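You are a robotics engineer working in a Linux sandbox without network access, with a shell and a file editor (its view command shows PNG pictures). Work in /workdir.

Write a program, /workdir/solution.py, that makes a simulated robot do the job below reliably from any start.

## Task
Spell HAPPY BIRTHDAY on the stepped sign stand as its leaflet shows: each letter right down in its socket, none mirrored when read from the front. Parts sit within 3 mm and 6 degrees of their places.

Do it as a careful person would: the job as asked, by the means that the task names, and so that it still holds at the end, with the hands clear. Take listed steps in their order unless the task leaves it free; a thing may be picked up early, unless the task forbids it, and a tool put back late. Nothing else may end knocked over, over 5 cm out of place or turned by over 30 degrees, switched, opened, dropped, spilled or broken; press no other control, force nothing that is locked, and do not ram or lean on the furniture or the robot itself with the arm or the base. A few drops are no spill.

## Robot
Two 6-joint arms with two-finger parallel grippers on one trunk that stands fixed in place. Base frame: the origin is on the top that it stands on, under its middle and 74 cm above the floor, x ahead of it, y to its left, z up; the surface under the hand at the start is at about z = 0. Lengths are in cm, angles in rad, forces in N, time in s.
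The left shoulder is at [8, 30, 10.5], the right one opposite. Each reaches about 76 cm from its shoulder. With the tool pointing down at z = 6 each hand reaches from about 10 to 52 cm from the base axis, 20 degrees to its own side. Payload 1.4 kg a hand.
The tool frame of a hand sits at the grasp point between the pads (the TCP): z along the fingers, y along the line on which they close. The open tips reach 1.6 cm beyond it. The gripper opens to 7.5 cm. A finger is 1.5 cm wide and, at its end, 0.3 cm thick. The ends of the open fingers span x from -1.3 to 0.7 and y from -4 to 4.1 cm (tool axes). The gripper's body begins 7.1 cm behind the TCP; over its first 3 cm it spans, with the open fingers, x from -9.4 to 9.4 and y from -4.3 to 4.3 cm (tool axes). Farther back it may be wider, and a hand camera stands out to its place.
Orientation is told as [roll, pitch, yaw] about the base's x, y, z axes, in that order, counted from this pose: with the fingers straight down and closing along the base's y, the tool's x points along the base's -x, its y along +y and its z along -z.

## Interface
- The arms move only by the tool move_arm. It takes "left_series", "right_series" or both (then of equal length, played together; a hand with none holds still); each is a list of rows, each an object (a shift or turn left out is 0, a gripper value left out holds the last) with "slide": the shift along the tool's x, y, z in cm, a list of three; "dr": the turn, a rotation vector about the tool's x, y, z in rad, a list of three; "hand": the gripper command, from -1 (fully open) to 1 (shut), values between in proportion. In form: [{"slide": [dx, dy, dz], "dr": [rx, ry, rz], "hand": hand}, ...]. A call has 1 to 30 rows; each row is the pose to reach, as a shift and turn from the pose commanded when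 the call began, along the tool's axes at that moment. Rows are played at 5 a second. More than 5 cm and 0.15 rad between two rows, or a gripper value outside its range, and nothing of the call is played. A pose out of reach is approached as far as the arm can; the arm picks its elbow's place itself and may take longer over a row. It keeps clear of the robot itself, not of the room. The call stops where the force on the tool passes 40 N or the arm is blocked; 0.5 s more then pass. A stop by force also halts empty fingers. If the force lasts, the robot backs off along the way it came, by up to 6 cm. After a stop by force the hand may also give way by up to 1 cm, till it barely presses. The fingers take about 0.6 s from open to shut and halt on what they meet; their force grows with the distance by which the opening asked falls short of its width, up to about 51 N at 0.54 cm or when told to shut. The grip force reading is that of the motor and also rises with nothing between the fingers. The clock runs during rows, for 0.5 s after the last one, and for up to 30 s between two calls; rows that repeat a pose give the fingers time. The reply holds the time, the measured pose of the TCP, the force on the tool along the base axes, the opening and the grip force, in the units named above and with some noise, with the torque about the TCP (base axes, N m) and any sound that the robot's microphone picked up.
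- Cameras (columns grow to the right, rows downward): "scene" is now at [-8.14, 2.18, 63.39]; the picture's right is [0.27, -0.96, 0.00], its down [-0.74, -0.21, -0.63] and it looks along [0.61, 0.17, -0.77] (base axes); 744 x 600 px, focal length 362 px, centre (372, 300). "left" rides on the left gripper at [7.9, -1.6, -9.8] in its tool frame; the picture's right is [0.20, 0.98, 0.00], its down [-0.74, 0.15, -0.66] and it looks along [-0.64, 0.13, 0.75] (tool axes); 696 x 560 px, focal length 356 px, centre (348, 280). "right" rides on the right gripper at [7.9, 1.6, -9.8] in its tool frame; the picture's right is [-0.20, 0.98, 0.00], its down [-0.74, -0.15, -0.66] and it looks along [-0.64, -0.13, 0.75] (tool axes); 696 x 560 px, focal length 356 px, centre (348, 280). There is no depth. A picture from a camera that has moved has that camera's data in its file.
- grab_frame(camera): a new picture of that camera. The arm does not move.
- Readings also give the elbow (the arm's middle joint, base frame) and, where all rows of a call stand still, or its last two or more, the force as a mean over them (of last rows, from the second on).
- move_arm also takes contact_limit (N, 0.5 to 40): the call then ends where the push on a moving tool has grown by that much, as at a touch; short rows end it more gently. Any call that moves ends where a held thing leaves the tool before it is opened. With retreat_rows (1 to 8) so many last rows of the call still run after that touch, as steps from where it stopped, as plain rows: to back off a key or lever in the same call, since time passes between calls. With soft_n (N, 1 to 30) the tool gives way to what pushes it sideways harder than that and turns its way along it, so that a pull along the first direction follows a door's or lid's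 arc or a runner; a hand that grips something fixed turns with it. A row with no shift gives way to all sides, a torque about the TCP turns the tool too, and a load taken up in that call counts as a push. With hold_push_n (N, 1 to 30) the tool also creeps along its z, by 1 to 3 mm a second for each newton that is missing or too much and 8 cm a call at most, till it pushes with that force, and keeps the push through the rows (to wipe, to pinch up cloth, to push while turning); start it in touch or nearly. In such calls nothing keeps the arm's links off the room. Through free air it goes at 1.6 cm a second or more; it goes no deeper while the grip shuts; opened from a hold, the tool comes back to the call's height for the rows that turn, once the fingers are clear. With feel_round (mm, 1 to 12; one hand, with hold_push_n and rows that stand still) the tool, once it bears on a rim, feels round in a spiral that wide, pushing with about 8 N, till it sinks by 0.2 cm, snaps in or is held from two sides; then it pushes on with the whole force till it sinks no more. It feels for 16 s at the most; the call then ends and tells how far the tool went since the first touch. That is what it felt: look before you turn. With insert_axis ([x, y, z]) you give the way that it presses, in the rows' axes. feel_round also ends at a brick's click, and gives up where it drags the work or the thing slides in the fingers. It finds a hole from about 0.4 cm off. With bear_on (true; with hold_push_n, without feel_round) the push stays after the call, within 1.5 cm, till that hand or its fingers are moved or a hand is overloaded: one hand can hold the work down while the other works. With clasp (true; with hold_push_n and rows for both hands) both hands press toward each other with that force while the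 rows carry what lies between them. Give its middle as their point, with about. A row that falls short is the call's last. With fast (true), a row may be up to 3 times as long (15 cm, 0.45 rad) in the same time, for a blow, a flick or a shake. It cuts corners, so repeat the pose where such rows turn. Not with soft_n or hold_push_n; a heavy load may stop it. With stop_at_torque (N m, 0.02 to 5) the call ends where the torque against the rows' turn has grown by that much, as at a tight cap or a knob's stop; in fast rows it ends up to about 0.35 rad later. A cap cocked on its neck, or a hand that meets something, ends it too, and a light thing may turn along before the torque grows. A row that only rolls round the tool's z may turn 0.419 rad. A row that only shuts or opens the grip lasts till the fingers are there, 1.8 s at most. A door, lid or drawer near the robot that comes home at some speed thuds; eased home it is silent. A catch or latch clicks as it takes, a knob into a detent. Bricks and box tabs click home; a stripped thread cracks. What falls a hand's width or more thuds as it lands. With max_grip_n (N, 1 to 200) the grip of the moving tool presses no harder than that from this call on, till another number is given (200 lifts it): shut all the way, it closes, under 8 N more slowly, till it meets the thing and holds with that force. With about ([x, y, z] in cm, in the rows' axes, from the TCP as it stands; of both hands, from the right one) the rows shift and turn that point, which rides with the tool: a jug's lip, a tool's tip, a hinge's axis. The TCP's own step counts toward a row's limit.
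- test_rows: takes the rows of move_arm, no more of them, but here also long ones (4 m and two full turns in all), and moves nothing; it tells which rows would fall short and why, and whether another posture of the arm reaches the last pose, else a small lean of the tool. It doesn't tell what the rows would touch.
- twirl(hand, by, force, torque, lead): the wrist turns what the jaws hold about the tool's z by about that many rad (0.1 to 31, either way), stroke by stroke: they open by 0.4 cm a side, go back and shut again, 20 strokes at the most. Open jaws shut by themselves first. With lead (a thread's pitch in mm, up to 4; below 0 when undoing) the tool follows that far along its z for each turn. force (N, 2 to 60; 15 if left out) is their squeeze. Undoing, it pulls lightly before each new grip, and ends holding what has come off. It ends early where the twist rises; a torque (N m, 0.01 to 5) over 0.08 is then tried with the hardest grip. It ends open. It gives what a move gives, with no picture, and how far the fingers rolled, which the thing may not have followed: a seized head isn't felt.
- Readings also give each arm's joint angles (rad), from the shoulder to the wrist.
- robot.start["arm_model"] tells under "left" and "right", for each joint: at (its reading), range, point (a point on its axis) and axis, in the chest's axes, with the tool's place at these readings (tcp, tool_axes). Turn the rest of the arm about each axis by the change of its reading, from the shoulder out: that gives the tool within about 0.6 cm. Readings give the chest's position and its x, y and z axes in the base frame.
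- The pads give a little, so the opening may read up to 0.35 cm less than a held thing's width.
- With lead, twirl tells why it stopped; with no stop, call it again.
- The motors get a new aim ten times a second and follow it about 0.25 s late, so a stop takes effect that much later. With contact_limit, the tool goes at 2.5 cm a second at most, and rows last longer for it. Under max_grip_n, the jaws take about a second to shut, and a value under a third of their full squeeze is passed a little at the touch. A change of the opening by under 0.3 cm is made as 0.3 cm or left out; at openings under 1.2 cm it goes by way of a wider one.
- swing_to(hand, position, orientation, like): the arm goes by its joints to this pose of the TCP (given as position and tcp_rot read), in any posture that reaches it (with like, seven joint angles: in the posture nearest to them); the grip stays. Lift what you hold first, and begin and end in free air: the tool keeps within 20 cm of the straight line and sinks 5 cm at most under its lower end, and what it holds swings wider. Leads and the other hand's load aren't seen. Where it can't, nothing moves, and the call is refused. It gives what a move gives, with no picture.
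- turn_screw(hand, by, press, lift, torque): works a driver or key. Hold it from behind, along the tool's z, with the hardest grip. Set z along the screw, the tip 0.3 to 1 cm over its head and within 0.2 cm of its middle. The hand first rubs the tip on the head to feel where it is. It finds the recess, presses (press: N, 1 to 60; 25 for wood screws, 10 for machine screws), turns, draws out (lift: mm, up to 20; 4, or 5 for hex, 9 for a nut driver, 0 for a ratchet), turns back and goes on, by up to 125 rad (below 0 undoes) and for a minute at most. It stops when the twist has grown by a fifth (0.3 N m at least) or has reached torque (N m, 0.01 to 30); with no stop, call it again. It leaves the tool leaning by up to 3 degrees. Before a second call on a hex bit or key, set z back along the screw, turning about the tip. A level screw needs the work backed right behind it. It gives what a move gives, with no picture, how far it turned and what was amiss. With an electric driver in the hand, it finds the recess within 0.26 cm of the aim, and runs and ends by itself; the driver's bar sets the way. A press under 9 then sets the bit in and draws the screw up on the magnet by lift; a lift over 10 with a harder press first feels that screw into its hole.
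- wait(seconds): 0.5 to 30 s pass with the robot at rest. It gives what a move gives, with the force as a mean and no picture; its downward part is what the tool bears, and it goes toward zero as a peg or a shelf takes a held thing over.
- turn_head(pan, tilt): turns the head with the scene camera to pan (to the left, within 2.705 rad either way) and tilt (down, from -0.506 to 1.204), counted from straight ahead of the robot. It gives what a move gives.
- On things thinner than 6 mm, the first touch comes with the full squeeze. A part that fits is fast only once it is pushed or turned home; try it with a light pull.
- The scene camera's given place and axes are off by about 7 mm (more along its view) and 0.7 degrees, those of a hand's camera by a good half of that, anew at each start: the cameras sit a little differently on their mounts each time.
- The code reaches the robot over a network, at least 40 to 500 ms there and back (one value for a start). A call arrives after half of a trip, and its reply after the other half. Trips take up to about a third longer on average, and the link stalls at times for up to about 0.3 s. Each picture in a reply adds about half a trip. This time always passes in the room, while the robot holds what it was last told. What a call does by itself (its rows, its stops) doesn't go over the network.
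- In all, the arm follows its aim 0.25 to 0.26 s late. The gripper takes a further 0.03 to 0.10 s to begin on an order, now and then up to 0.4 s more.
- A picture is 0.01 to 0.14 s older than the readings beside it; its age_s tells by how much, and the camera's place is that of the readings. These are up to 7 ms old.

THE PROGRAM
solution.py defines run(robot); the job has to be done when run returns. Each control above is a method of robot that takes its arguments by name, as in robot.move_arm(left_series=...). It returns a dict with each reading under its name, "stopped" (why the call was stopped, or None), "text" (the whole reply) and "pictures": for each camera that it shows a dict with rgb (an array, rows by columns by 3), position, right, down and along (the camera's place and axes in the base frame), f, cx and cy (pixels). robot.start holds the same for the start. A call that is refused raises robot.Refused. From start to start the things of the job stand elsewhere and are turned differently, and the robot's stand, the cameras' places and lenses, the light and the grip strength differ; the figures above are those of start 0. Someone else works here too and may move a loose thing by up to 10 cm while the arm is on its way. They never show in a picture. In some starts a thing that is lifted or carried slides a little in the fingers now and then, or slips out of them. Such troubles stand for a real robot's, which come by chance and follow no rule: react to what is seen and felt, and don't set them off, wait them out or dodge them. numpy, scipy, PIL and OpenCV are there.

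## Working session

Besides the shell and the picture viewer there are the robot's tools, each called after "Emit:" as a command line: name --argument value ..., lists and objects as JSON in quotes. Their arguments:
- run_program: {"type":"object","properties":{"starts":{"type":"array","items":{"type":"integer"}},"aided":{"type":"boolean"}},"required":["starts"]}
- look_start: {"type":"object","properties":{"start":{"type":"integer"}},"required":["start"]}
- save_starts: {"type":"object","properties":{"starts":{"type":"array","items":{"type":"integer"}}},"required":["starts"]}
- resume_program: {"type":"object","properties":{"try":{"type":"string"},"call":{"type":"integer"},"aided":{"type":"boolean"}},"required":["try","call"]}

Start 0 reads:
clock: 0.0
left_position: [39.58, 29.69, 11.74]
left_tcp_rot: [-0.004, 0.017, 0.0]
left_force: [0.2, 0.4, 0.1]
left_moment: [0.02, -0.01, 0.03]
left_gripper_width: 7.51
left_grip_force: 0.0
left_joint angles: [0.007, 0.438, 0.0, 1.323, 1.398, 1.567, 0.007]
left_elbow: [19.19, 29.9, 34.4]
right_position: [39.66, -29.66, 12.21]
right_tcp_rot: [0.005, 0.026, 0.0]
right_force: [1.2, 0.4, 0.4]
right_moment: [0.0, 0.04, -0.02]
right_gripper_width: 7.51
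right_grip_force: 0.1
right_joint angles: [0.007, 0.452, 0.0, 1.285, 1.431, 1.566, 0.007]
right_elbow: [19.51, -29.89, 34.2]
chest position: [0.0, 0.0, 10.5]
chest axes: [[1.0, 0.0, 0.0], [0.0, 1.0, 0.0], [0.0, 0.0, 1.0]]
head pan, tilt: [0.271, 0.883]
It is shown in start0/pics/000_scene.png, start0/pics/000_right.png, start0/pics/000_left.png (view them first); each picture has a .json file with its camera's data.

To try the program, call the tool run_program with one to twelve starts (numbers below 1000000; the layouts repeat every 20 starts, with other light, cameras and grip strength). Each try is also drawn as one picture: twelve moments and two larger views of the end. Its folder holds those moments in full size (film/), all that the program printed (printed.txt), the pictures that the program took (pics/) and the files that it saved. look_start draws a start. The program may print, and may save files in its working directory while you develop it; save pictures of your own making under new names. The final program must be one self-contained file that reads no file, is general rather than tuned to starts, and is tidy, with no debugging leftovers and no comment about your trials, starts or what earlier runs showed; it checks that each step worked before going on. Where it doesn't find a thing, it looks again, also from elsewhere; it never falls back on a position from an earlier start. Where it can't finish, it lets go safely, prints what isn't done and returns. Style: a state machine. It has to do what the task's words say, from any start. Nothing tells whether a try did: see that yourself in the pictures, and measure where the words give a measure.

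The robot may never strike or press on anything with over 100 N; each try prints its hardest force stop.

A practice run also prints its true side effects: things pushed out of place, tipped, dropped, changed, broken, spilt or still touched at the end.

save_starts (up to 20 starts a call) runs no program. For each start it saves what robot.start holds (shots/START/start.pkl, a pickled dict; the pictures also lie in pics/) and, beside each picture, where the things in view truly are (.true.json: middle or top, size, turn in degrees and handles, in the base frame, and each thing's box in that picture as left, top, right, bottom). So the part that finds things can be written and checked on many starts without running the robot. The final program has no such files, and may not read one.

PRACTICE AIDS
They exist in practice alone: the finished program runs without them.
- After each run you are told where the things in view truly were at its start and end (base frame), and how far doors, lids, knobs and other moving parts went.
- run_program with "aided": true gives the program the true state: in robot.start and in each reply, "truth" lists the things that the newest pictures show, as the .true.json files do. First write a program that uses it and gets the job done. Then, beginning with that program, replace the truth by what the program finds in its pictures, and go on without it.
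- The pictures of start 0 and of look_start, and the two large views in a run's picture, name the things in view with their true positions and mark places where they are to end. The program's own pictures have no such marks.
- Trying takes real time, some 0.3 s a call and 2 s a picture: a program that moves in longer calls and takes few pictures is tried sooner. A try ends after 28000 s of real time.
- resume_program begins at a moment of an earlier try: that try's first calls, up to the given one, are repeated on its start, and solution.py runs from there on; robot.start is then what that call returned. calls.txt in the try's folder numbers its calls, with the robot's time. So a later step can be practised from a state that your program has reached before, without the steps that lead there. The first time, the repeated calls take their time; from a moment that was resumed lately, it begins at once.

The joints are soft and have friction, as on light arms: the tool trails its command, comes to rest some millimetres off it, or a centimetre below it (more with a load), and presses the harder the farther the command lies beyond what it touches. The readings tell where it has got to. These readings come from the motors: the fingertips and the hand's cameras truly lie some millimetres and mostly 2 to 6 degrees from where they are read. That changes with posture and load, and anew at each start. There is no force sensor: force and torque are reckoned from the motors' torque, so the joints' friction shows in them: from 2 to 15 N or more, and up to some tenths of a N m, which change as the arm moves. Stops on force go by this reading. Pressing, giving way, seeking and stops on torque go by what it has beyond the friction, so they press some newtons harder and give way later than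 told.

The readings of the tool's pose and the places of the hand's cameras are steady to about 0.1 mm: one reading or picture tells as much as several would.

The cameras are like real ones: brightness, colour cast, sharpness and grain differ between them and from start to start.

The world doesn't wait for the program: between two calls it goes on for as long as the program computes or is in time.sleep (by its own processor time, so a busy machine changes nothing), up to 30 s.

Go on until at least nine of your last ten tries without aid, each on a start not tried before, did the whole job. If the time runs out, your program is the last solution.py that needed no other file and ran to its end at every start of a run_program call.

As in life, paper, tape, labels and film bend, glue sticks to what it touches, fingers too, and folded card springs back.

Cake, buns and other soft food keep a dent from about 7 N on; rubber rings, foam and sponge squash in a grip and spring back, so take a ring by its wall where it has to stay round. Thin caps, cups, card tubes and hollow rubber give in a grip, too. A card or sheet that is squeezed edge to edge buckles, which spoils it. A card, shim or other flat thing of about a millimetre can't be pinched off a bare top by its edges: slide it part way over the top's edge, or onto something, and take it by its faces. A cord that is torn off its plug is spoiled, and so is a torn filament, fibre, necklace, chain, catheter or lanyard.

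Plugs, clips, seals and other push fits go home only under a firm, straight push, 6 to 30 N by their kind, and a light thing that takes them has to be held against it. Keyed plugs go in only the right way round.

```bash
cd /workdir; ls -laR . | head -50; cat start0/pics/*.json; nproc; free -g; python3 -V
```

```text
.:
total 16
drwxr-xr-x  4 agent agent 4096 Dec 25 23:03 .
drwxr-xr-x 22 root  root  4096 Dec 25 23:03 ..
drwxr-xr-x  2 agent agent 4096 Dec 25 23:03 pics
drwxr-xr-x  3 agent agent 4096 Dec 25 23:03 start0

./pics:
total 8
drwxr-xr-x 2 agent agent 4096 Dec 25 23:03 .
drwxr-xr-x 4 agent agent 4096 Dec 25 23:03 ..

./start0:
total 12
drwxr-xr-x 3 agent agent 4096 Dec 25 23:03 .
drwxr-xr-x 4 agent agent 4096 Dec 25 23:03 ..
drwxr-xr-x 2 agent agent 4096 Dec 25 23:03 pics

./start0/pics:
total 1536
drwxr-xr-x 2 agent agent   4096 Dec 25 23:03 .
drwxr-xr-x 3 agent agent   4096 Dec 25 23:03 ..
-rw-r--r-- 1 agent agent    196 Jan  1  1970 000_left.json
-rw-r--r-- 1 agent agent 421794 Jan  1  1970 000_left.png
-rw-r--r-- 1 agent agent    197 Jan  1  1970 000_right.json
-rw-r--r-- 1 agent agent 464833 Jan  1  1970 000_right.png
-rw-r--r-- 1 agent agent    193 Jan  1  1970 000_scene.json
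-rw-r--r-- 1 agent agent 662984 Jan  1  1970 000_scene.png
{"position": [31.86, 28.16, 21.66], "right": [-0.2032, 0.9792, -0.0011], "down": [0.7501, 0.1564, 0.6426], "along": [0.6294, 0.1297, -0.7662], "f": 355.6, "cx": 348.0, "cy": 280.0, "age_s": 0.027}{"position": [32.1, -28.09, 22.19], "right": [0.2026, 0.9793, -0.0019], "down": [0.7558, -0.1552, 0.6362], "along": [0.6227, -0.1304, -0.7716], "f": 355.6, "cx": 348.0, "cy": 280.0, "age_s": 0.026}{"position": [-8.14, 2.18, 63.39], "right": [0.2677, -0.9635, 0.0], "down": [-0.7448, -0.2069, -0.6344], "along": [0.6113, 0.1698, -0.773], "f": 361.7, "cx": 372.0, "cy": 300.0, "age_s": 0.033}2
               total        used        free      shared  buff/cache   available
Mem:               3           0           3           0           0           3
Swap:              0           0           0
Python 3.13.15
```

View /workdir/start0/pics/000_scene.png

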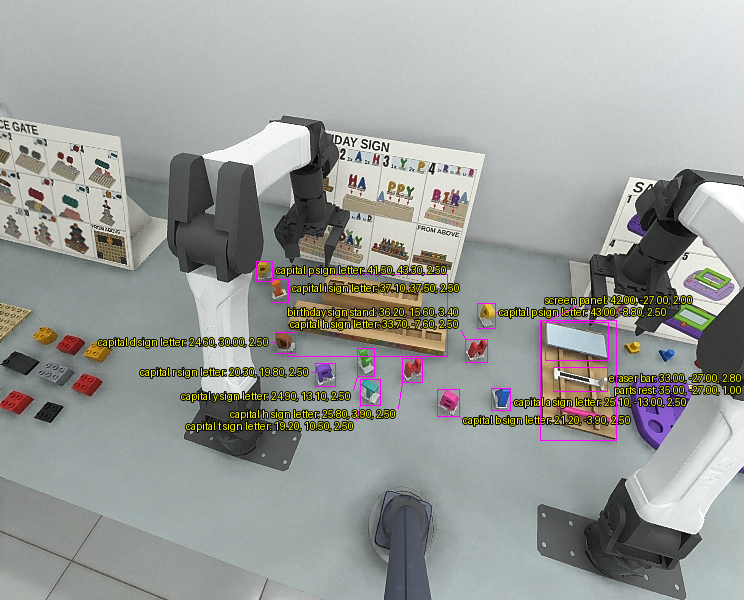

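View /workdir/start0/pics/000_right.png

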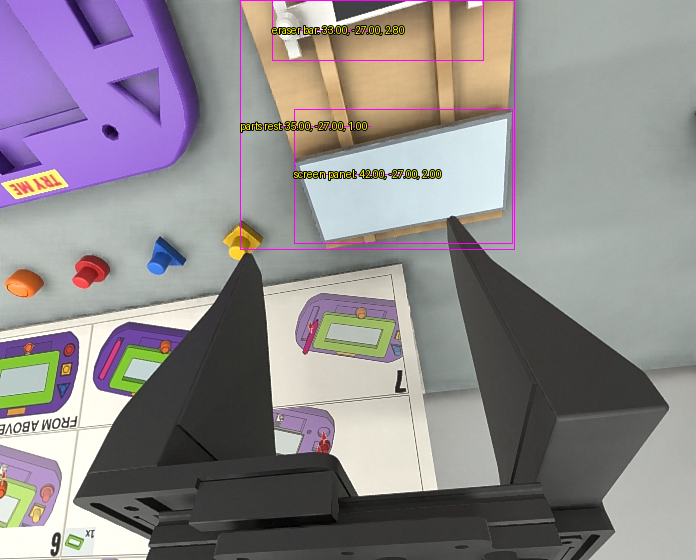

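View /workdir/start0/pics/000_left.png

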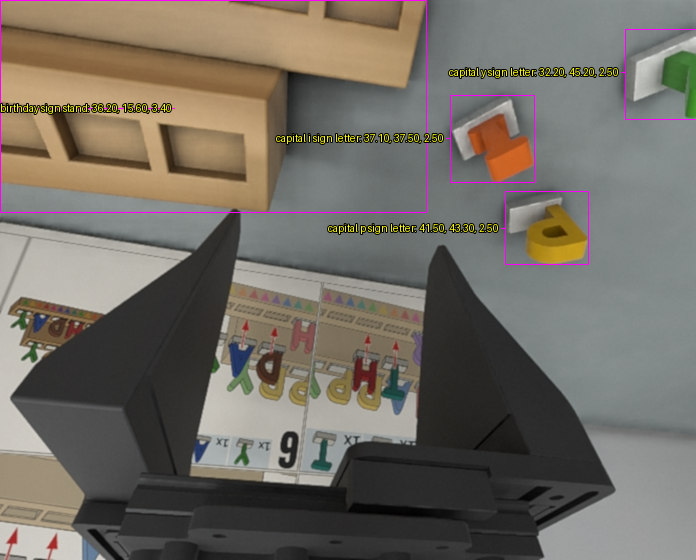

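Emit:
save_starts --starts '[0,1,2,3,4,5,6,7,8,9,10,11,12,13,14,15,16,17,18,19]'

```text
shots/0: start.pkl, pics/000_scene.true.json, pics/000_right.true.json, pics/000_left.true.json
shots/1: start.pkl, pics/000_scene.true.json, pics/000_right.true.json, pics/000_left.true.json
shots/2: start.pkl, pics/000_scene.true.json, pics/000_right.true.json, pics/000_left.true.json
shots/3: start.pkl, pics/000_scene.true.json, pics/000_right.true.json, pics/000_left.true.json
shots/4: start.pkl, pics/000_scene.true.json, pics/000_right.true.json, pics/000_left.true.json
shots/5: start.pkl, pics/000_scene.true.json, pics/000_right.true.json, pics/000_left.true.json
shots/6: start.pkl, pics/000_scene.true.json, pics/000_right.true.json, pics/000_left.true.json
shots/7: start.pkl, pics/000_scene.true.json, pics/000_right.true.json, pics/000_left.true.json
shots/8: start.pkl, pics/000_scene.true.json, pics/000_right.true.json, pics/000_left.true.json
shots/9: start.pkl, pics/000_scene.true.json, pics/000_right.true.json, pics/000_left.true.json
shots/10: start.pkl, pics/000_scene.true.json, pics/000_right.true.json, pics/000_left.true.json
shots/11: start.pkl, pics/000_scene.true.json, pics/000_right.true.json, pics/000_left.true.json
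shots/12: start.pkl, pics/000_scene.true.json, pics/000_right.true.json, pics/000_left.true.json
shots/13: start.pkl, pics/000_scene.true.json, pics/000_right.true.json, pics/000_left.true.json
shots/14: start.pkl, pics/000_scene.true.json, pics/000_right.true.json, pics/000_left.true.json
shots/15: start.pkl, pics/000_scene.true.json, pics/000_right.true.json, pics/000_left.true.json
shots/16: start.pkl, pics/000_scene.true.json, pics/000_right.true.json, pics/000_left.true.json
shots/17: start.pkl, pics/000_scene.true.json, pics/000_right.true.json, pics/000_left.true.json
shots/18: start.pkl, pics/000_scene.true.json, pics/000_right.true.json, pics/000_left.true.json
shots/19: start.pkl, pics/000_scene.true.json, pics/000_right.true.json, pics/000_left.true.json
```

Emit:
look_start --start 1

```text
clock: 0.0
left_position: [39.64, 29.67, 11.72]
left_tcp_rot: [-0.006, 0.015, -0.002]
left_force: [-0.2, 0.2, -0.8]
left_moment: [-0.01, 0.04, 0.04]
left_gripper_width: 7.5
left_grip_force: 0.1
left_joint angles: [0.007, 0.44, 0.0, 1.321, 1.396, 1.566, 0.005]
left_elbow: [19.21, 29.9, 34.4]
right_position: [39.7, -29.69, 12.2]
right_tcp_rot: [0.003, 0.025, -0.002]
right_force: [-0.4, -0.5, 0.5]
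right_moment: [-0.01, -0.02, 0.0]
right_gripper_width: 7.5
right_grip_force: 0.0
right_joint angles: [0.007, 0.45, 0.0, 1.286, 1.428, 1.567, 0.007]
right_elbow: [19.5, -29.89, 34.29]
chest position: [0.01, -0.02, 10.51]
chest axes: [[1.0, 0.0, 0.0], [0.0, 1.0, 0.0], [0.0, 0.0, 1.0]]
head pan, tilt: [0.36, 1.058]
pictures: runs/002_start1/pics/000_scene.png, runs/002_start1/pics/000_right.png, runs/002_start1/pics/000_left.png
```

```bash
cd /workdir; ls -R shots/0 runs; cat shots/0/pics/*.true.json; python3 -c "
import pickle
d=pickle.load(open('shots/0/start.pkl','rb'))
for k,v in d.items():
    if k=='pictures':
        for c,p in v.items(): print(c,{a:(b if a!='rgb' else b.shape) for a,b in p.items()})
    else: print(k,repr(v))
"; pip list 2>/dev/null
```

```text
runs:
002_start1

runs/002_start1:
pics

runs/002_start1/pics:
000_left.json
000_left.png
000_right.json
000_right.png
000_scene.json
000_scene.png

shots/0:
pics
start.pkl

shots/0/pics:
000_left.json
000_left.png
000_left.true.json
000_right.json
000_right.png
000_right.true.json
000_scene.json
000_scene.png
000_scene.true.json
{"time_s": 0.0, "things": [{"name": "birthday sign stand", "centre": [36.2, 15.6, 3.4], "size": [33.2, 11.6, 6.8], "yaw": -86.0, "tilt": 0, "foot_top_z": [0.0, 6.8], "box": [0, 0, 426, 212]}, {"name": "capital h sign letter", "centre": [25.8, 3.9, 2.5], "size": [3.2, 2.0, 5.0], "yaw": -49.0, "tilt": 0, "foot_top_z": [0.0, 5.1]}, {"name": "capital p sign letter", "centre": [43.0, -8.8, 2.5], "size": [3.2, 2.0, 5.0], "yaw": -146.0, "tilt": 0, "foot_top_z": [0.0, 5.1]}, {"name": "capital p sign letter", "centre": [41.5, 43.3, 2.5], "size": [3.2, 2.0, 5.0], "yaw": -62.0, "tilt": 0, "foot_top_z": [0.0, 5.1], "box": [505, 191, 588, 264]}, {"name": "capital y sign letter", "centre": [24.9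, 13.1, 2.5], "size": [3.2, 2.0, 5.0], "yaw": 49.0, "tilt": 0, "foot_top_z": [0.0, 5.0]}, {"name": "capital b sign letter", "centre": [21.2, -3.9, 2.5], "size": [3.2, 2.0, 5.0], "yaw": -109.0, "tilt": 0, "foot_top_z": [0.0, 5.1]}, {"name": "capital i sign letter", "centre": [37.1, 37.5, 2.5], "size": [3.2, 2.0, 5.0], "yaw": 133.0, "tilt": 0, "foot_top_z": [0.0, 5.1], "box": [450, 95, 534, 182]}, {"name": "capital r sign letter", "centre": [20.3, 19.8, 2.5], "size": [3.2, 2.0, 5.0], "yaw": -48.0, "tilt": 0, "foot_top_z": [0.0, 5.1]}, {"name": "capital t sign letter", "centre": [19.2, 10.5, 2.5], "size": [3.2, 2.0, 5.0], "yaw": -107.0, "tilt": 0, "foot_top_z": [0.0, 5.1]}, {"name": "capital h sign letter", "centre": [33.7, -7.6, 2.5], "size": [3.2, 2.0, 5.0], "yaw": -57.0, "tilt": 0, "foot_top_z": [0.0, 5.1]}, {"name": "capital d sign letter", "centre": [24.6, 30.0, 2.5], "size": [3.2, 2.0, 5.0], "yaw": -78.0, "tilt": 0, "foot_top_z": [0.0, 5.1]}, {"name": "capital a sign letter", "centre": [25.1, -13.0, 2.5], "size": [3.2, 2.0, 5.0], "yaw": -163.0, "tilt": 0, "foot_top_z": [0.0, 5.0]}, {"name": "capital y sign letter", "centre": [32.2, 45.2, 2.5], "size": [3.2, 2.0, 5.0], "yaw": -52.0, "tilt": 0, "foot_top_z": [0.0, 5.0], "box": [625, 29, 696, 119]}, {"name": "screen panel", "centre": [42.0, -27.0, 2.0], "size": [11.8, 5.8, 0.7], "yaw": -90.0, "tilt": 0, "foot_top_z": [1.6, 2.3]}, {"name": "eraser bar", "centre": [33.0, -27.0, 2.8], "size": [2.6, 8.9, 2.4], "yaw": 0.0, "tilt": 0, "foot_top_z": [1.6, 4.1]}, {"name": "parts rest", "centre": [35.0, -27.0, 1.0], "size": [12.4, 23.0, 2.0], "yaw": -90.0, "tilt": 0, "foot_top_z": [0.0, 2.0]}]}{"time_s": 0.0, "things": [{"name": "birthday sign stand", "centre": [36.2, 15.6, 3.4], "size": [33.2, 11.6, 6.8], "yaw": -86.0, "tilt": 0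, "foot_top_z": [0.0, 6.8]}, {"name": "capital h sign letter", "centre": [25.8, 3.9, 2.5], "size": [3.2, 2.0, 5.0], "yaw": -49.0, "tilt": 0, "foot_top_z": [0.0, 5.1]}, {"name": "capital p sign letter", "centre": [43.0, -8.8, 2.5], "size": [3.2, 2.0, 5.0], "yaw": -146.0, "tilt": 0, "foot_top_z": [0.0, 5.1]}, {"name": "capital p sign letter", "centre": [41.5, 43.3, 2.5], "size": [3.2, 2.0, 5.0], "yaw": -62.0, "tilt": 0, "foot_top_z": [0.0, 5.1]}, {"name": "capital y sign letter", "centre": [24.9, 13.1, 2.5], "size": [3.2, 2.0, 5.0], "yaw": 49.0, "tilt": 0, "foot_top_z": [0.0, 5.0]}, {"name": "capital b sign letter", "centre": [21.2, -3.9, 2.5], "size": [3.2, 2.0, 5.0], "yaw": -109.0, "tilt": 0, "foot_top_z": [0.0, 5.1]}, {"name": "capital i sign letter", "centre": [37.1, 37.5, 2.5], "size": [3.2, 2.0, 5.0], "yaw": 133.0, "tilt": 0, "foot_top_z": [0.0, 5.1]}, {"name": "capital r sign letter", "centre": [20.3, 19.8, 2.5], "size": [3.2, 2.0, 5.0], "yaw": -48.0, "tilt": 0, "foot_top_z": [0.0, 5.1]}, {"name": "capital t sign letter", "centre": [19.2, 10.5, 2.5], "size": [3.2, 2.0, 5.0], "yaw": -107.0, "tilt": 0, "foot_top_z": [0.0, 5.1]}, {"name": "capital h sign letter", "centre": [33.7, -7.6, 2.5], "size": [3.2, 2.0, 5.0], "yaw": -57.0, "tilt": 0, "foot_top_z": [0.0, 5.1]}, {"name": "capital d sign letter", "centre": [24.6, 30.0, 2.5], "size": [3.2, 2.0, 5.0], "yaw": -78.0, "tilt": 0, "foot_top_z": [0.0, 5.1]}, {"name": "capital a sign letter", "centre": [25.1, -13.0, 2.5], "size": [3.2, 2.0, 5.0], "yaw": -163.0, "tilt": 0, "foot_top_z": [0.0, 5.0]}, {"name": "capital y sign letter", "centre": [32.2, 45.2, 2.5], "size": [3.2, 2.0, 5.0], "yaw": -52.0, "tilt": 0, "foot_top_z": [0.0, 5.0]}, {"name": "screen panel", "centre": [42.0, -27.0, 2.0], "size": [11.8, 5.8, 0.7], "yaw": -90.0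, "tilt": 0, "foot_top_z": [1.6, 2.3], "box": [294, 109, 512, 243]}, {"name": "eraser bar", "centre": [33.0, -27.0, 2.8], "size": [2.6, 8.9, 2.4], "yaw": 0.0, "tilt": 0, "foot_top_z": [1.6, 4.1], "box": [272, 0, 483, 60]}, {"name": "parts rest", "centre": [35.0, -27.0, 1.0], "size": [12.4, 23.0, 2.0], "yaw": -90.0, "tilt": 0, "foot_top_z": [0.0, 2.0], "box": [240, 0, 514, 249]}]}{"time_s": 0.0, "things": [{"name": "birthday sign stand", "centre": [36.2, 15.6, 3.4], "size": [33.2, 11.6, 6.8], "yaw": -86.0, "tilt": 0, "foot_top_z": [0.0, 6.8], "box": [287, 274, 447, 356]}, {"name": "capital h sign letter", "centre": [25.8, 3.9, 2.5], "size": [3.2, 2.0, 5.0], "yaw": -49.0, "tilt": 0, "foot_top_z": [0.0, 5.1], "box": [402, 358, 422, 382]}, {"name": "capital p sign letter", "centre": [43.0, -8.8, 2.5], "size": [3.2, 2.0, 5.0], "yaw": -146.0, "tilt": 0, "foot_top_z": [0.0, 5.1], "box": [477, 303, 495, 328]}, {"name": "capital p sign letter", "centre": [41.5, 43.3, 2.5], "size": [3.2, 2.0, 5.0], "yaw": -62.0, "tilt": 0, "foot_top_z": [0.0, 5.1], "box": [256, 261, 272, 281]}, {"name": "capital y sign letter", "centre": [24.9, 13.1, 2.5], "size": [3.2, 2.0, 5.0], "yaw": 49.0, "tilt": 0, "foot_top_z": [0.0, 5.0], "box": [357, 348, 374, 376]}, {"name": "capital b sign letter", "centre": [21.2, -3.9, 2.5], "size": [3.2, 2.0, 5.0], "yaw": -109.0, "tilt": 0, "foot_top_z": [0.0, 5.1], "box": [437, 389, 459, 416]}, {"name": "capital i sign letter", "centre": [37.1, 37.5, 2.5], "size": [3.2, 2.0, 5.0], "yaw": 133.0, "tilt": 0, "foot_top_z": [0.0, 5.1], "box": [271, 279, 288, 302]}, {"name": "capital r sign letter", "centre": [20.3, 19.8, 2.5], "size": [3.2, 2.0, 5.0], "yaw": -48.0, "tilt": 0, "foot_top_z": [0.0, 5.1], "box": [315, 363, 335, 386]}, {"name": "capital t sign letter", "centre":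 [19.2, 10.5, 2.5], "size": [3.2, 2.0, 5.0], "yaw": -107.0, "tilt": 0, "foot_top_z": [0.0, 5.1], "box": [360, 379, 380, 405]}, {"name": "capital h sign letter", "centre": [33.7, -7.6, 2.5], "size": [3.2, 2.0, 5.0], "yaw": -57.0, "tilt": 0, "foot_top_z": [0.0, 5.1], "box": [465, 339, 487, 362]}, {"name": "capital d sign letter", "centre": [24.6, 30.0, 2.5], "size": [3.2, 2.0, 5.0], "yaw": -78.0, "tilt": 0, "foot_top_z": [0.0, 5.1], "box": [275, 332, 295, 353]}, {"name": "capital a sign letter", "centre": [25.1, -13.0, 2.5], "size": [3.2, 2.0, 5.0], "yaw": -163.0, "tilt": 0, "foot_top_z": [0.0, 5.0], "box": [491, 388, 510, 410]}, {"name": "capital y sign letter", "centre": [32.2, 45.2, 2.5], "size": [3.2, 2.0, 5.0], "yaw": -52.0, "tilt": 0, "foot_top_z": [0.0, 5.0]}, {"name": "screen panel", "centre": [42.0, -27.0, 2.0], "size": [11.8, 5.8, 0.7], "yaw": -90.0, "tilt": 0, "foot_top_z": [1.6, 2.3], "box": [545, 322, 608, 360]}, {"name": "eraser bar", "centre": [33.0, -27.0, 2.8], "size": [2.6, 8.9, 2.4], "yaw": 0.0, "tilt": 0, "foot_top_z": [1.6, 4.1], "box": [553, 367, 607, 391]}, {"name": "parts rest", "centre": [35.0, -27.0, 1.0], "size": [12.4, 23.0, 2.0], "yaw": -90.0, "tilt": 0, "foot_top_z": [0.0, 2.0], "box": [540, 320, 616, 440]}]}stopped None
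text 'clock: 0.0\nleft_position: [39.58, 29.69, 11.74]\nleft_tcp_rot: [-0.004, 0.017, 0.0]\nleft_force: [0.2, 0.4, 0.1]\nleft_moment: [0.02, -0.01, 0.03]\nleft_gripper_width: 7.51\nleft_grip_force: 0.0\nleft_joint angles: [0.007, 0.438, 0.0, 1.323, 1.398, 1.567, 0.007]\nleft_elbow: [19.19, 29.9, 34.4]\nright_position: [39.66, -29.66, 12.21]\nright_tcp_rot: [0.005, 0.026, 0.0]\nright_force: [1.2, 0.4, 0.4]\nright_moment: [0.0, 0.04, -0.02]\nright_gripper_width: 7.51\nright_grip_force: 0.1\nright_joint angles: [0.007, 0.452, 0.0, 1.285, 1.431, 1.566, 0.007]\nright_elbow: [19.51, -29.89, 34.2]\nchest position: [0.0, 0.0, 10.5]\nchest axes: [[1.0, 0.0, 0.0], [0.0, 1.0, 0.0], [0.0, 0.0, 1.0]]\nhead pan, tilt: [0.271, 0.883]'
clock 0.0
left_position [39.58, 29.69, 11.74]
left_tcp_rot [-0.004, 0.017, 0.0]
left_force [0.2, 0.4, 0.1]
left_moment [0.02, -0.01, 0.03]
left_gripper_width 7.51
left_grip_force 0.0
left_joint angles [0.007, 0.438, 0.0, 1.323, 1.398, 1.567, 0.007]
left_elbow [19.19, 29.9, 34.4]
right_position [39.66, -29.66, 12.21]
right_tcp_rot [0.005, 0.026, 0.0]
right_force [1.2, 0.4, 0.4]
right_moment [0.0, 0.04, -0.02]
right_gripper_width 7.51
right_grip_force 0.1
right_joint angles [0.007, 0.452, 0.0, 1.285, 1.431, 1.566, 0.007]
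right_elbow [19.51, -29.89, 34.2]
chest position [0.0, 0.0, 10.5]
chest axes [[1.0, 0.0, 0.0], [0.0, 1.0, 0.0], [0.0, 0.0, 1.0]]
head pan, tilt [0.271, 0.883]
scene {'position': array([-8.14,  2.18, 63.39]), 'right': array([ 0.2677, -0.9635,  0.    ]), 'down': array([-0.7448, -0.2069, -0.6344]), 'along': array([ 0.6113,  0.1698, -0.773 ]), 'f': 361.7, 'cx': 372.0, 'cy': 300.0, 'age_s': 0.033, 'rgb': (600, 744, 3)}
right {'position': array([ 32.1 , -28.09,  22.19]), 'right': array([ 0.2026,  0.9793, -0.0019]), 'down': array([ 0.7558, -0.1552,  0.6362]), 'along': array([ 0.6227, -0.1304, -0.7716]), 'f': 355.6, 'cx': 348.0, 'cy': 280.0, 'age_s': 0.026, 'rgb': (560, 696, 3)}
left {'position': array([31.86, 28.16, 21.66]), 'right': array([-0.2032,  0.9792, -0.0011]), 'down': array([0.7501, 0.1564, 0.6426]), 'along': array([ 0.6294,  0.1297, -0.7662]), 'f': 355.6, 'cx': 348.0, 'cy': 280.0, 'age_s': 0.027, 'rgb': (560, 696, 3)}
arm_model {'left': {'at': [0.00663, 0.43878, 0.0, 1.32313, 1.39783, 1.56748, 0.00733], 'range': [[-2.58309, 3.01942], [-1.53589, 2.05949], [0.0, 0.0], [0.03491, 3.05433], [-1.53589, 1.53589], [0.03491, 3.10669], [-2.05949, 2.05949]], 'point': [[6.0, 30.0, -4.09], [8.0, 29.98, 0.0], [8.0, 29.98, 0.0], [19.21, 29.91, 23.9], [44.41, 29.74, 25.14], [48.22, 29.72, 17.67], [44.21, 29.74, 14.21]], 'axis': [[0.0, 0.0, -1.0], [0.0066, 1.0, 0.0], [0.0, 0.0, 0.0], [0.0066, 1.0, 0.0], [0.0066, 1.0, 0.0], [0.9998, -0.0066, -0.018], [0.0181, 0.0032, 0.9998]], 'slides': [False, False, False, False, False, False, False], 'tcp': [39.57, 29.69, 1.2], 'tool_axes': [[-0.9998, -0.0007, 0.0181], [-0.0008, 1.0, -0.0032], [-0.0181, -0.0032, -0.9998]]}, 'right': {'at': [0.00663, 0.45239, 0.0, 1.28456, 1.43117, 1.56539, 0.00628], 'range': [[-2.58309, 3.01942], [-1.53589, 2.05949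], [0.0, 0.0], [0.03491, 3.05433], [-1.53589, 1.53589], [0.03491, 3.10669], [-2.05949, 2.05949]], 'point': [[6.0, -30.0, -4.09], [8.0, -29.98, 0.0], [8.0, -29.98, 0.0], [19.54, -29.91, 23.75], [44.69, -29.74, 25.62], [48.45, -29.72, 18.11], [44.4, -29.73, 14.69]], 'axis': [[0.0, 0.0, 1.0], [-0.0066, 1.0, 0.0], [0.0, 0.0, 0.0], [-0.0066, 1.0, 0.0], [-0.0066, 1.0, 0.0], [-0.9996, -0.0066, 0.0265], [-0.0265, 0.0053, -0.9996]], 'slides': [False, False, False, False, False, False, False], 'tcp': [39.66, -29.66, 1.71], 'tool_axes': [[-0.9997, -0.0004, 0.0265], [-0.0003, 1.0, 0.0053], [-0.0265, 0.0053, -0.9996]]}}
```

View /workdir/runs/002_start1/pics/000_scene.png

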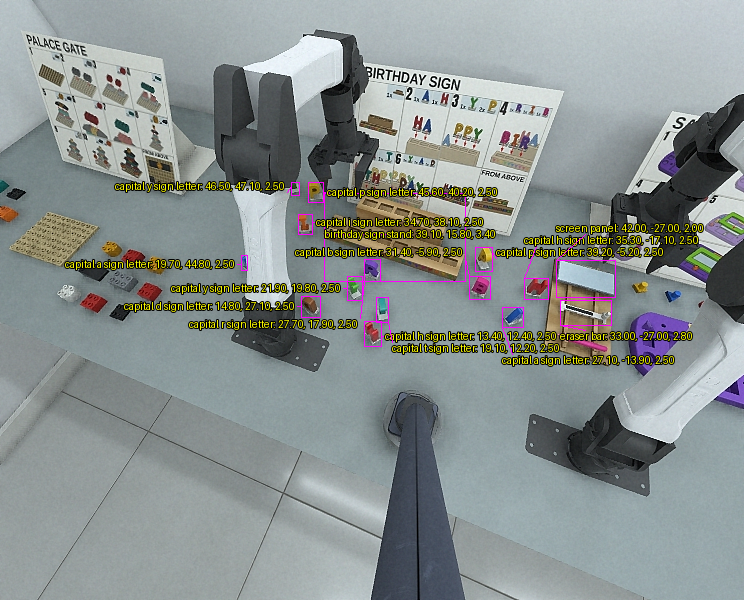

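```bash
cd /workdir; mkdir -p view; python3 -c "
import pickle,cv2,numpy as np
ims=[]
for s in range(20):
    d=pickle.load(open(f'shots/{s}/start.pkl','rb'))
    im=d['pictures']['scene']['rgb'][:,:,::-1].copy()
    cv2.putText(im,str(s),(10,40),0,1.2,(0,0,255),2)
    ims.append(im)
for k in range(4):
    g=ims[k*6:k*6+6]
    while len(g)<6: g.append(np.zeros_like(ims[0]))
    cv2.imwrite(f'view/m{k}.jpg',np.vstack([np.hstack(g[:3]),np.hstack(g[3:])]))
im=ims[1][50:360,200:600]
cv2.imwrite('view/z.png',cv2.resize(im,None,fx=4,fy=4,interpolation=cv2.INTER_CUBIC))
"
```

```text
(no output)
```

View /workdir/view/m0.jpg

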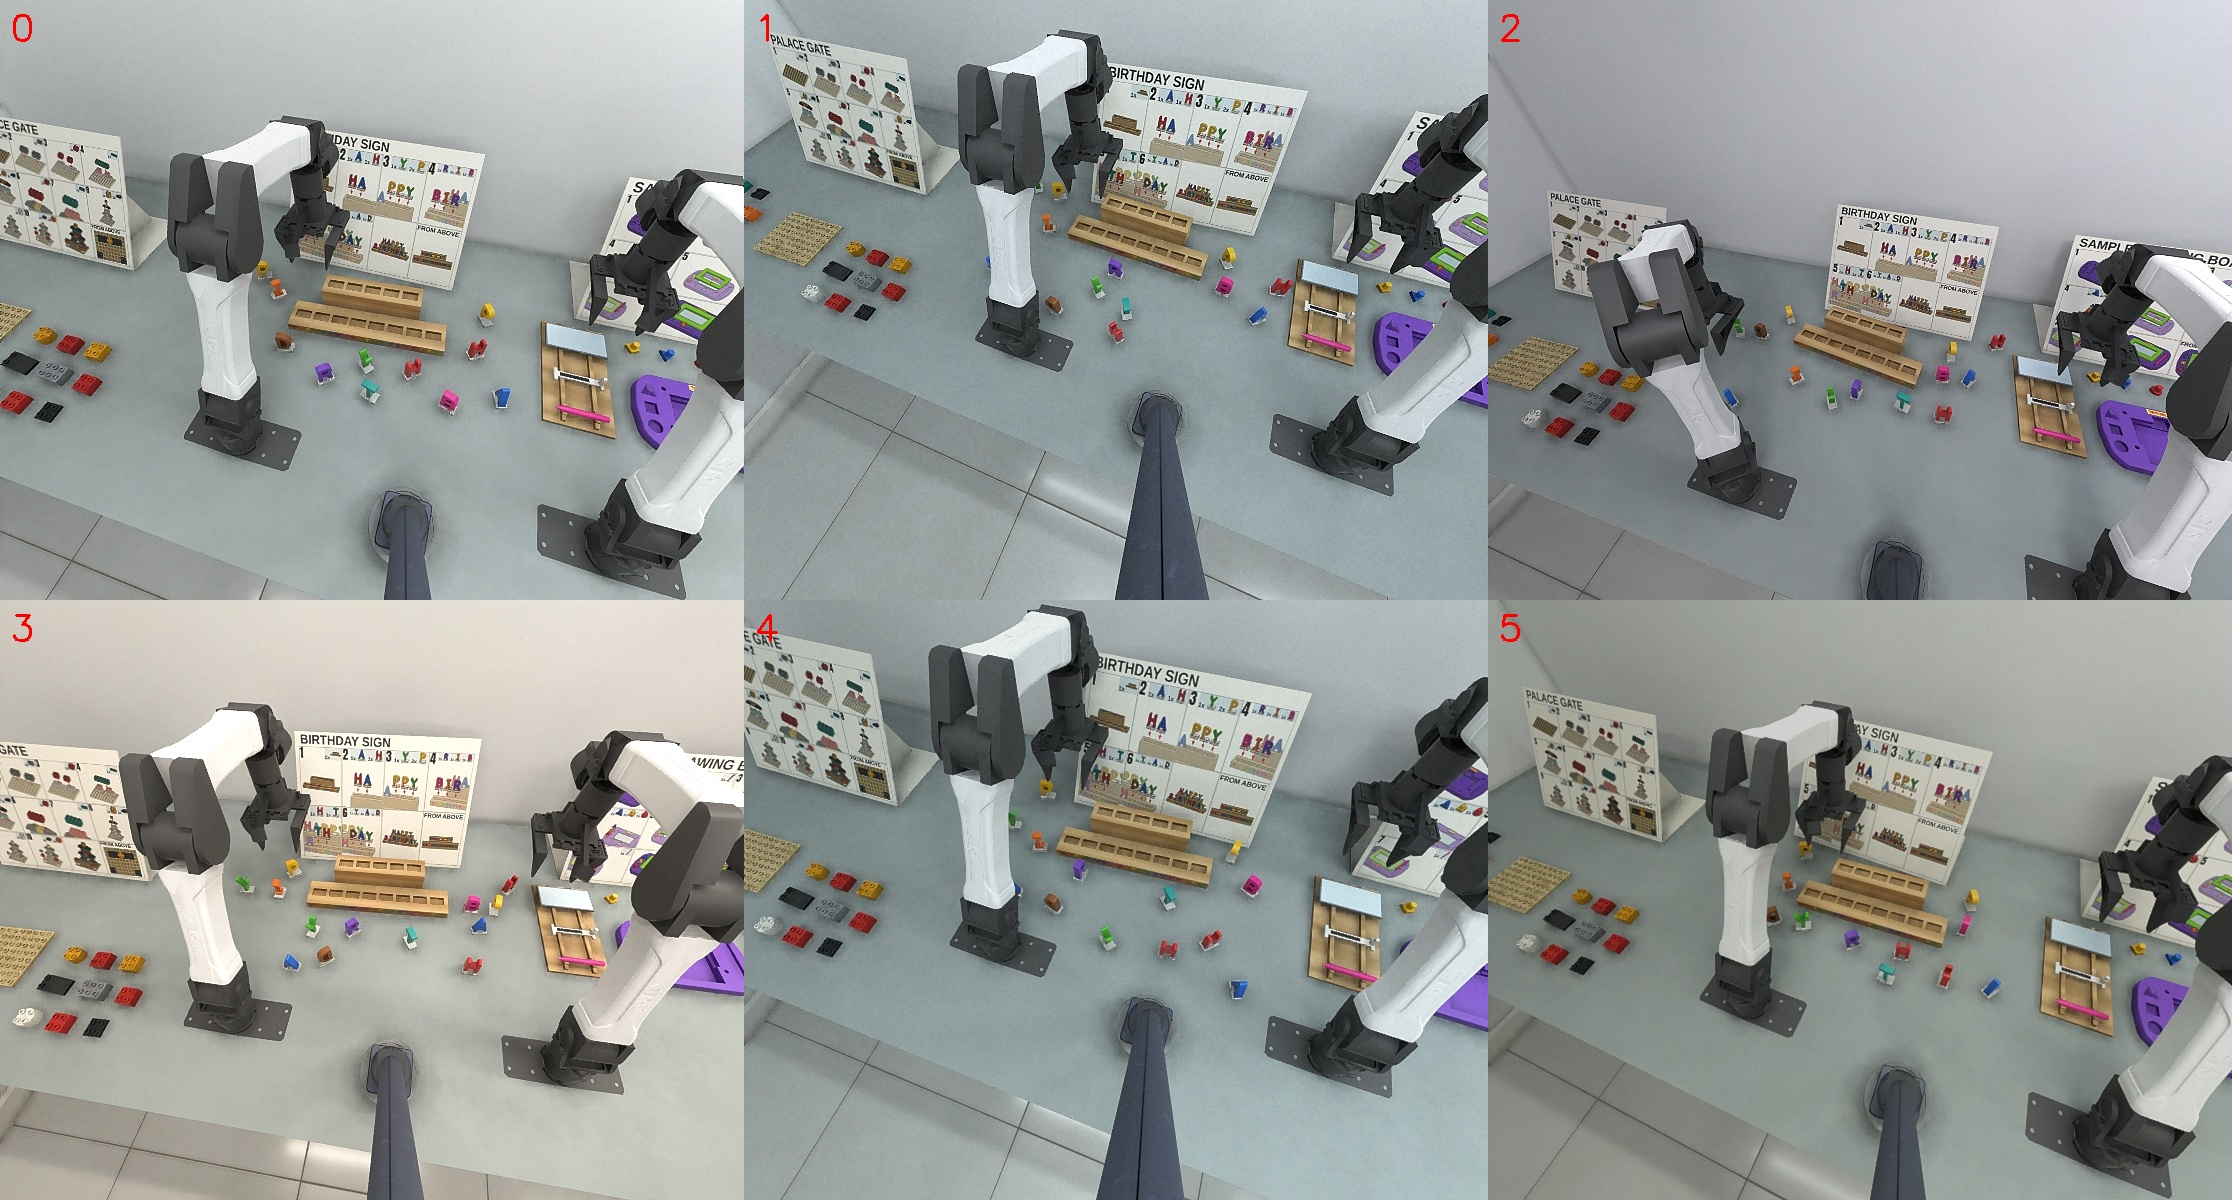

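View /workdir/view/z.png

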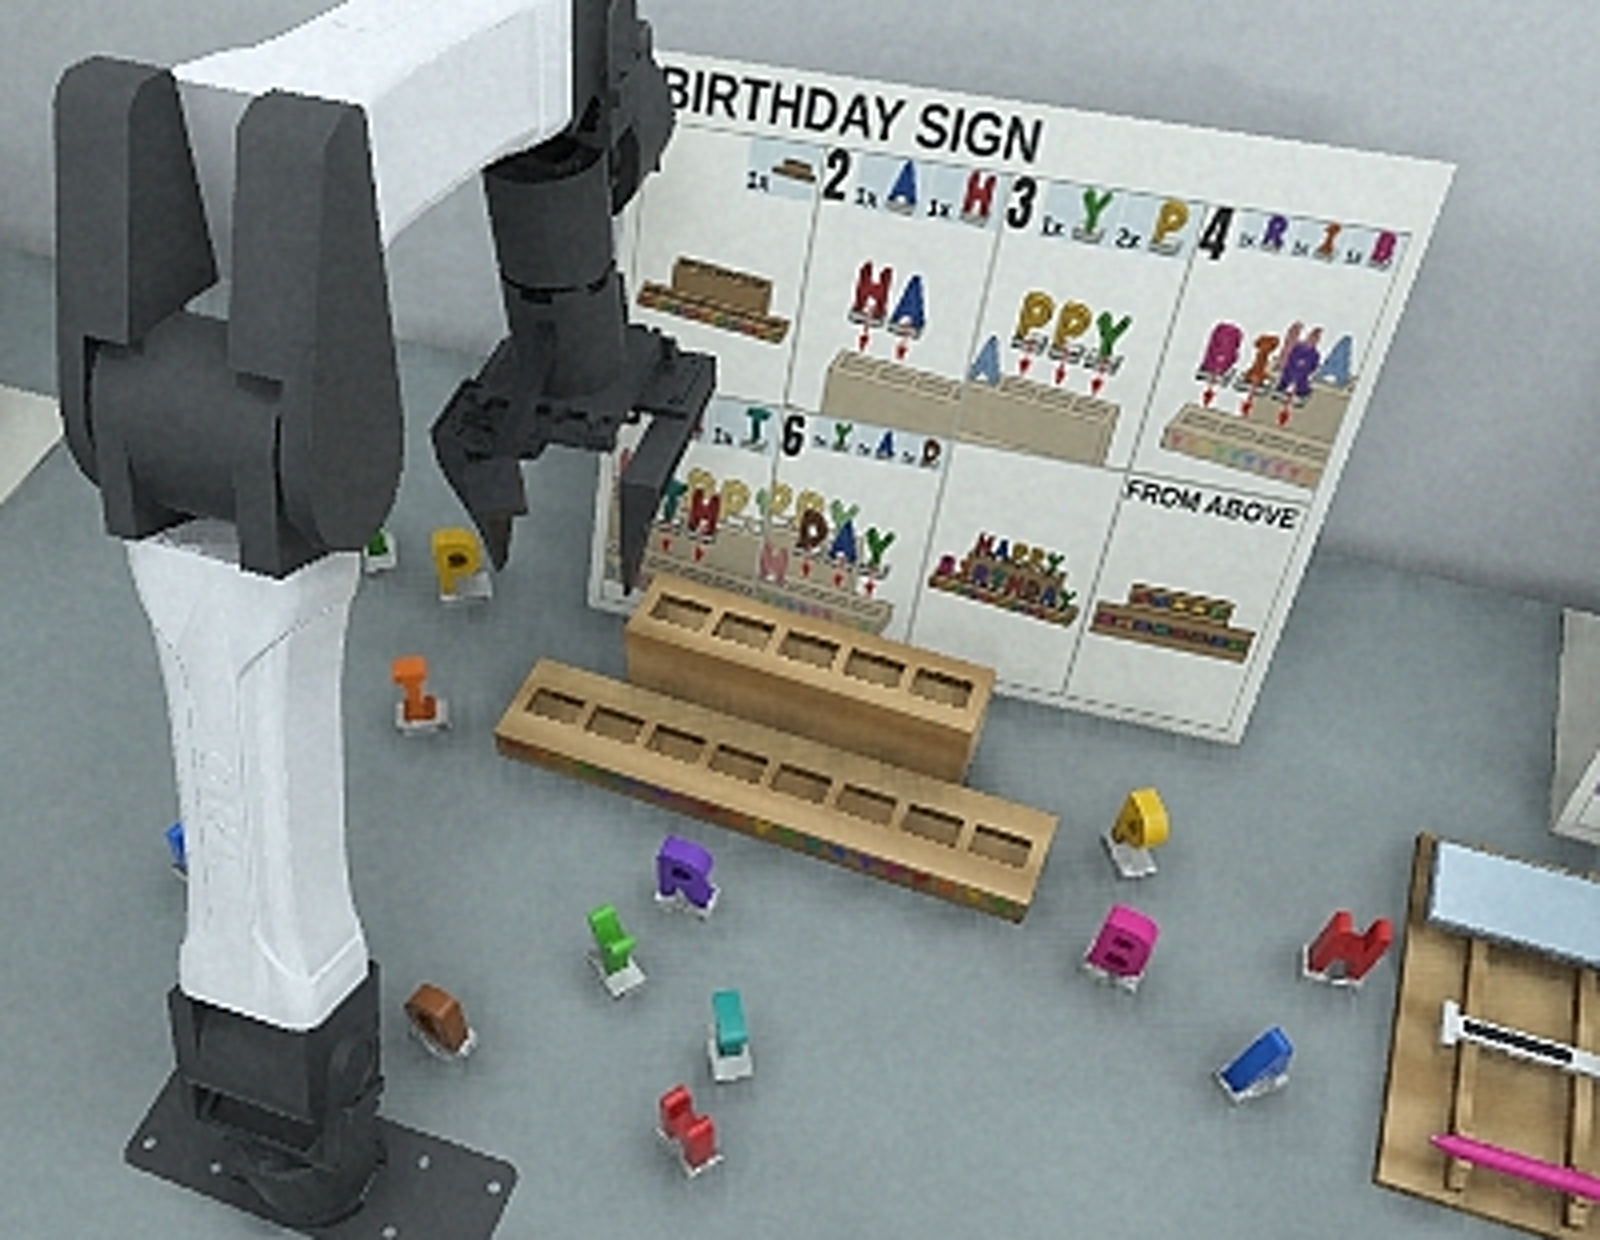

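```bash
cd /workdir; python3 -c "
import pickle,cv2,numpy as np
ims=[];sc=[]
for s in range(20):
    d=pickle.load(open(f'shots/{s}/start.pkl','rb'))
    im=d['pictures']['left']['rgb'][:,:,::-1].copy()
    cv2.putText(im,str(s),(10,540),0,1.2,(0,0,255),2)
    ims.append(im[:330])
    im=d['pictures']['scene']['rgb'][:,:,::-1].copy()[130:460,180:620].copy()
    cv2.putText(im,str(s),(10,40),0,1.2,(0,0,255),2)
    sc.append(im)
cv2.imwrite('view/l0.jpg',np.vstack([np.hstack(ims[i:i+3]) for i in range(0,12,3)]))
cv2.imwrite('view/s1.jpg',np.vstack([np.hstack(sc[i:i+5]) for i in range(5,20,5)]))
"
```

```text
(no output)
```

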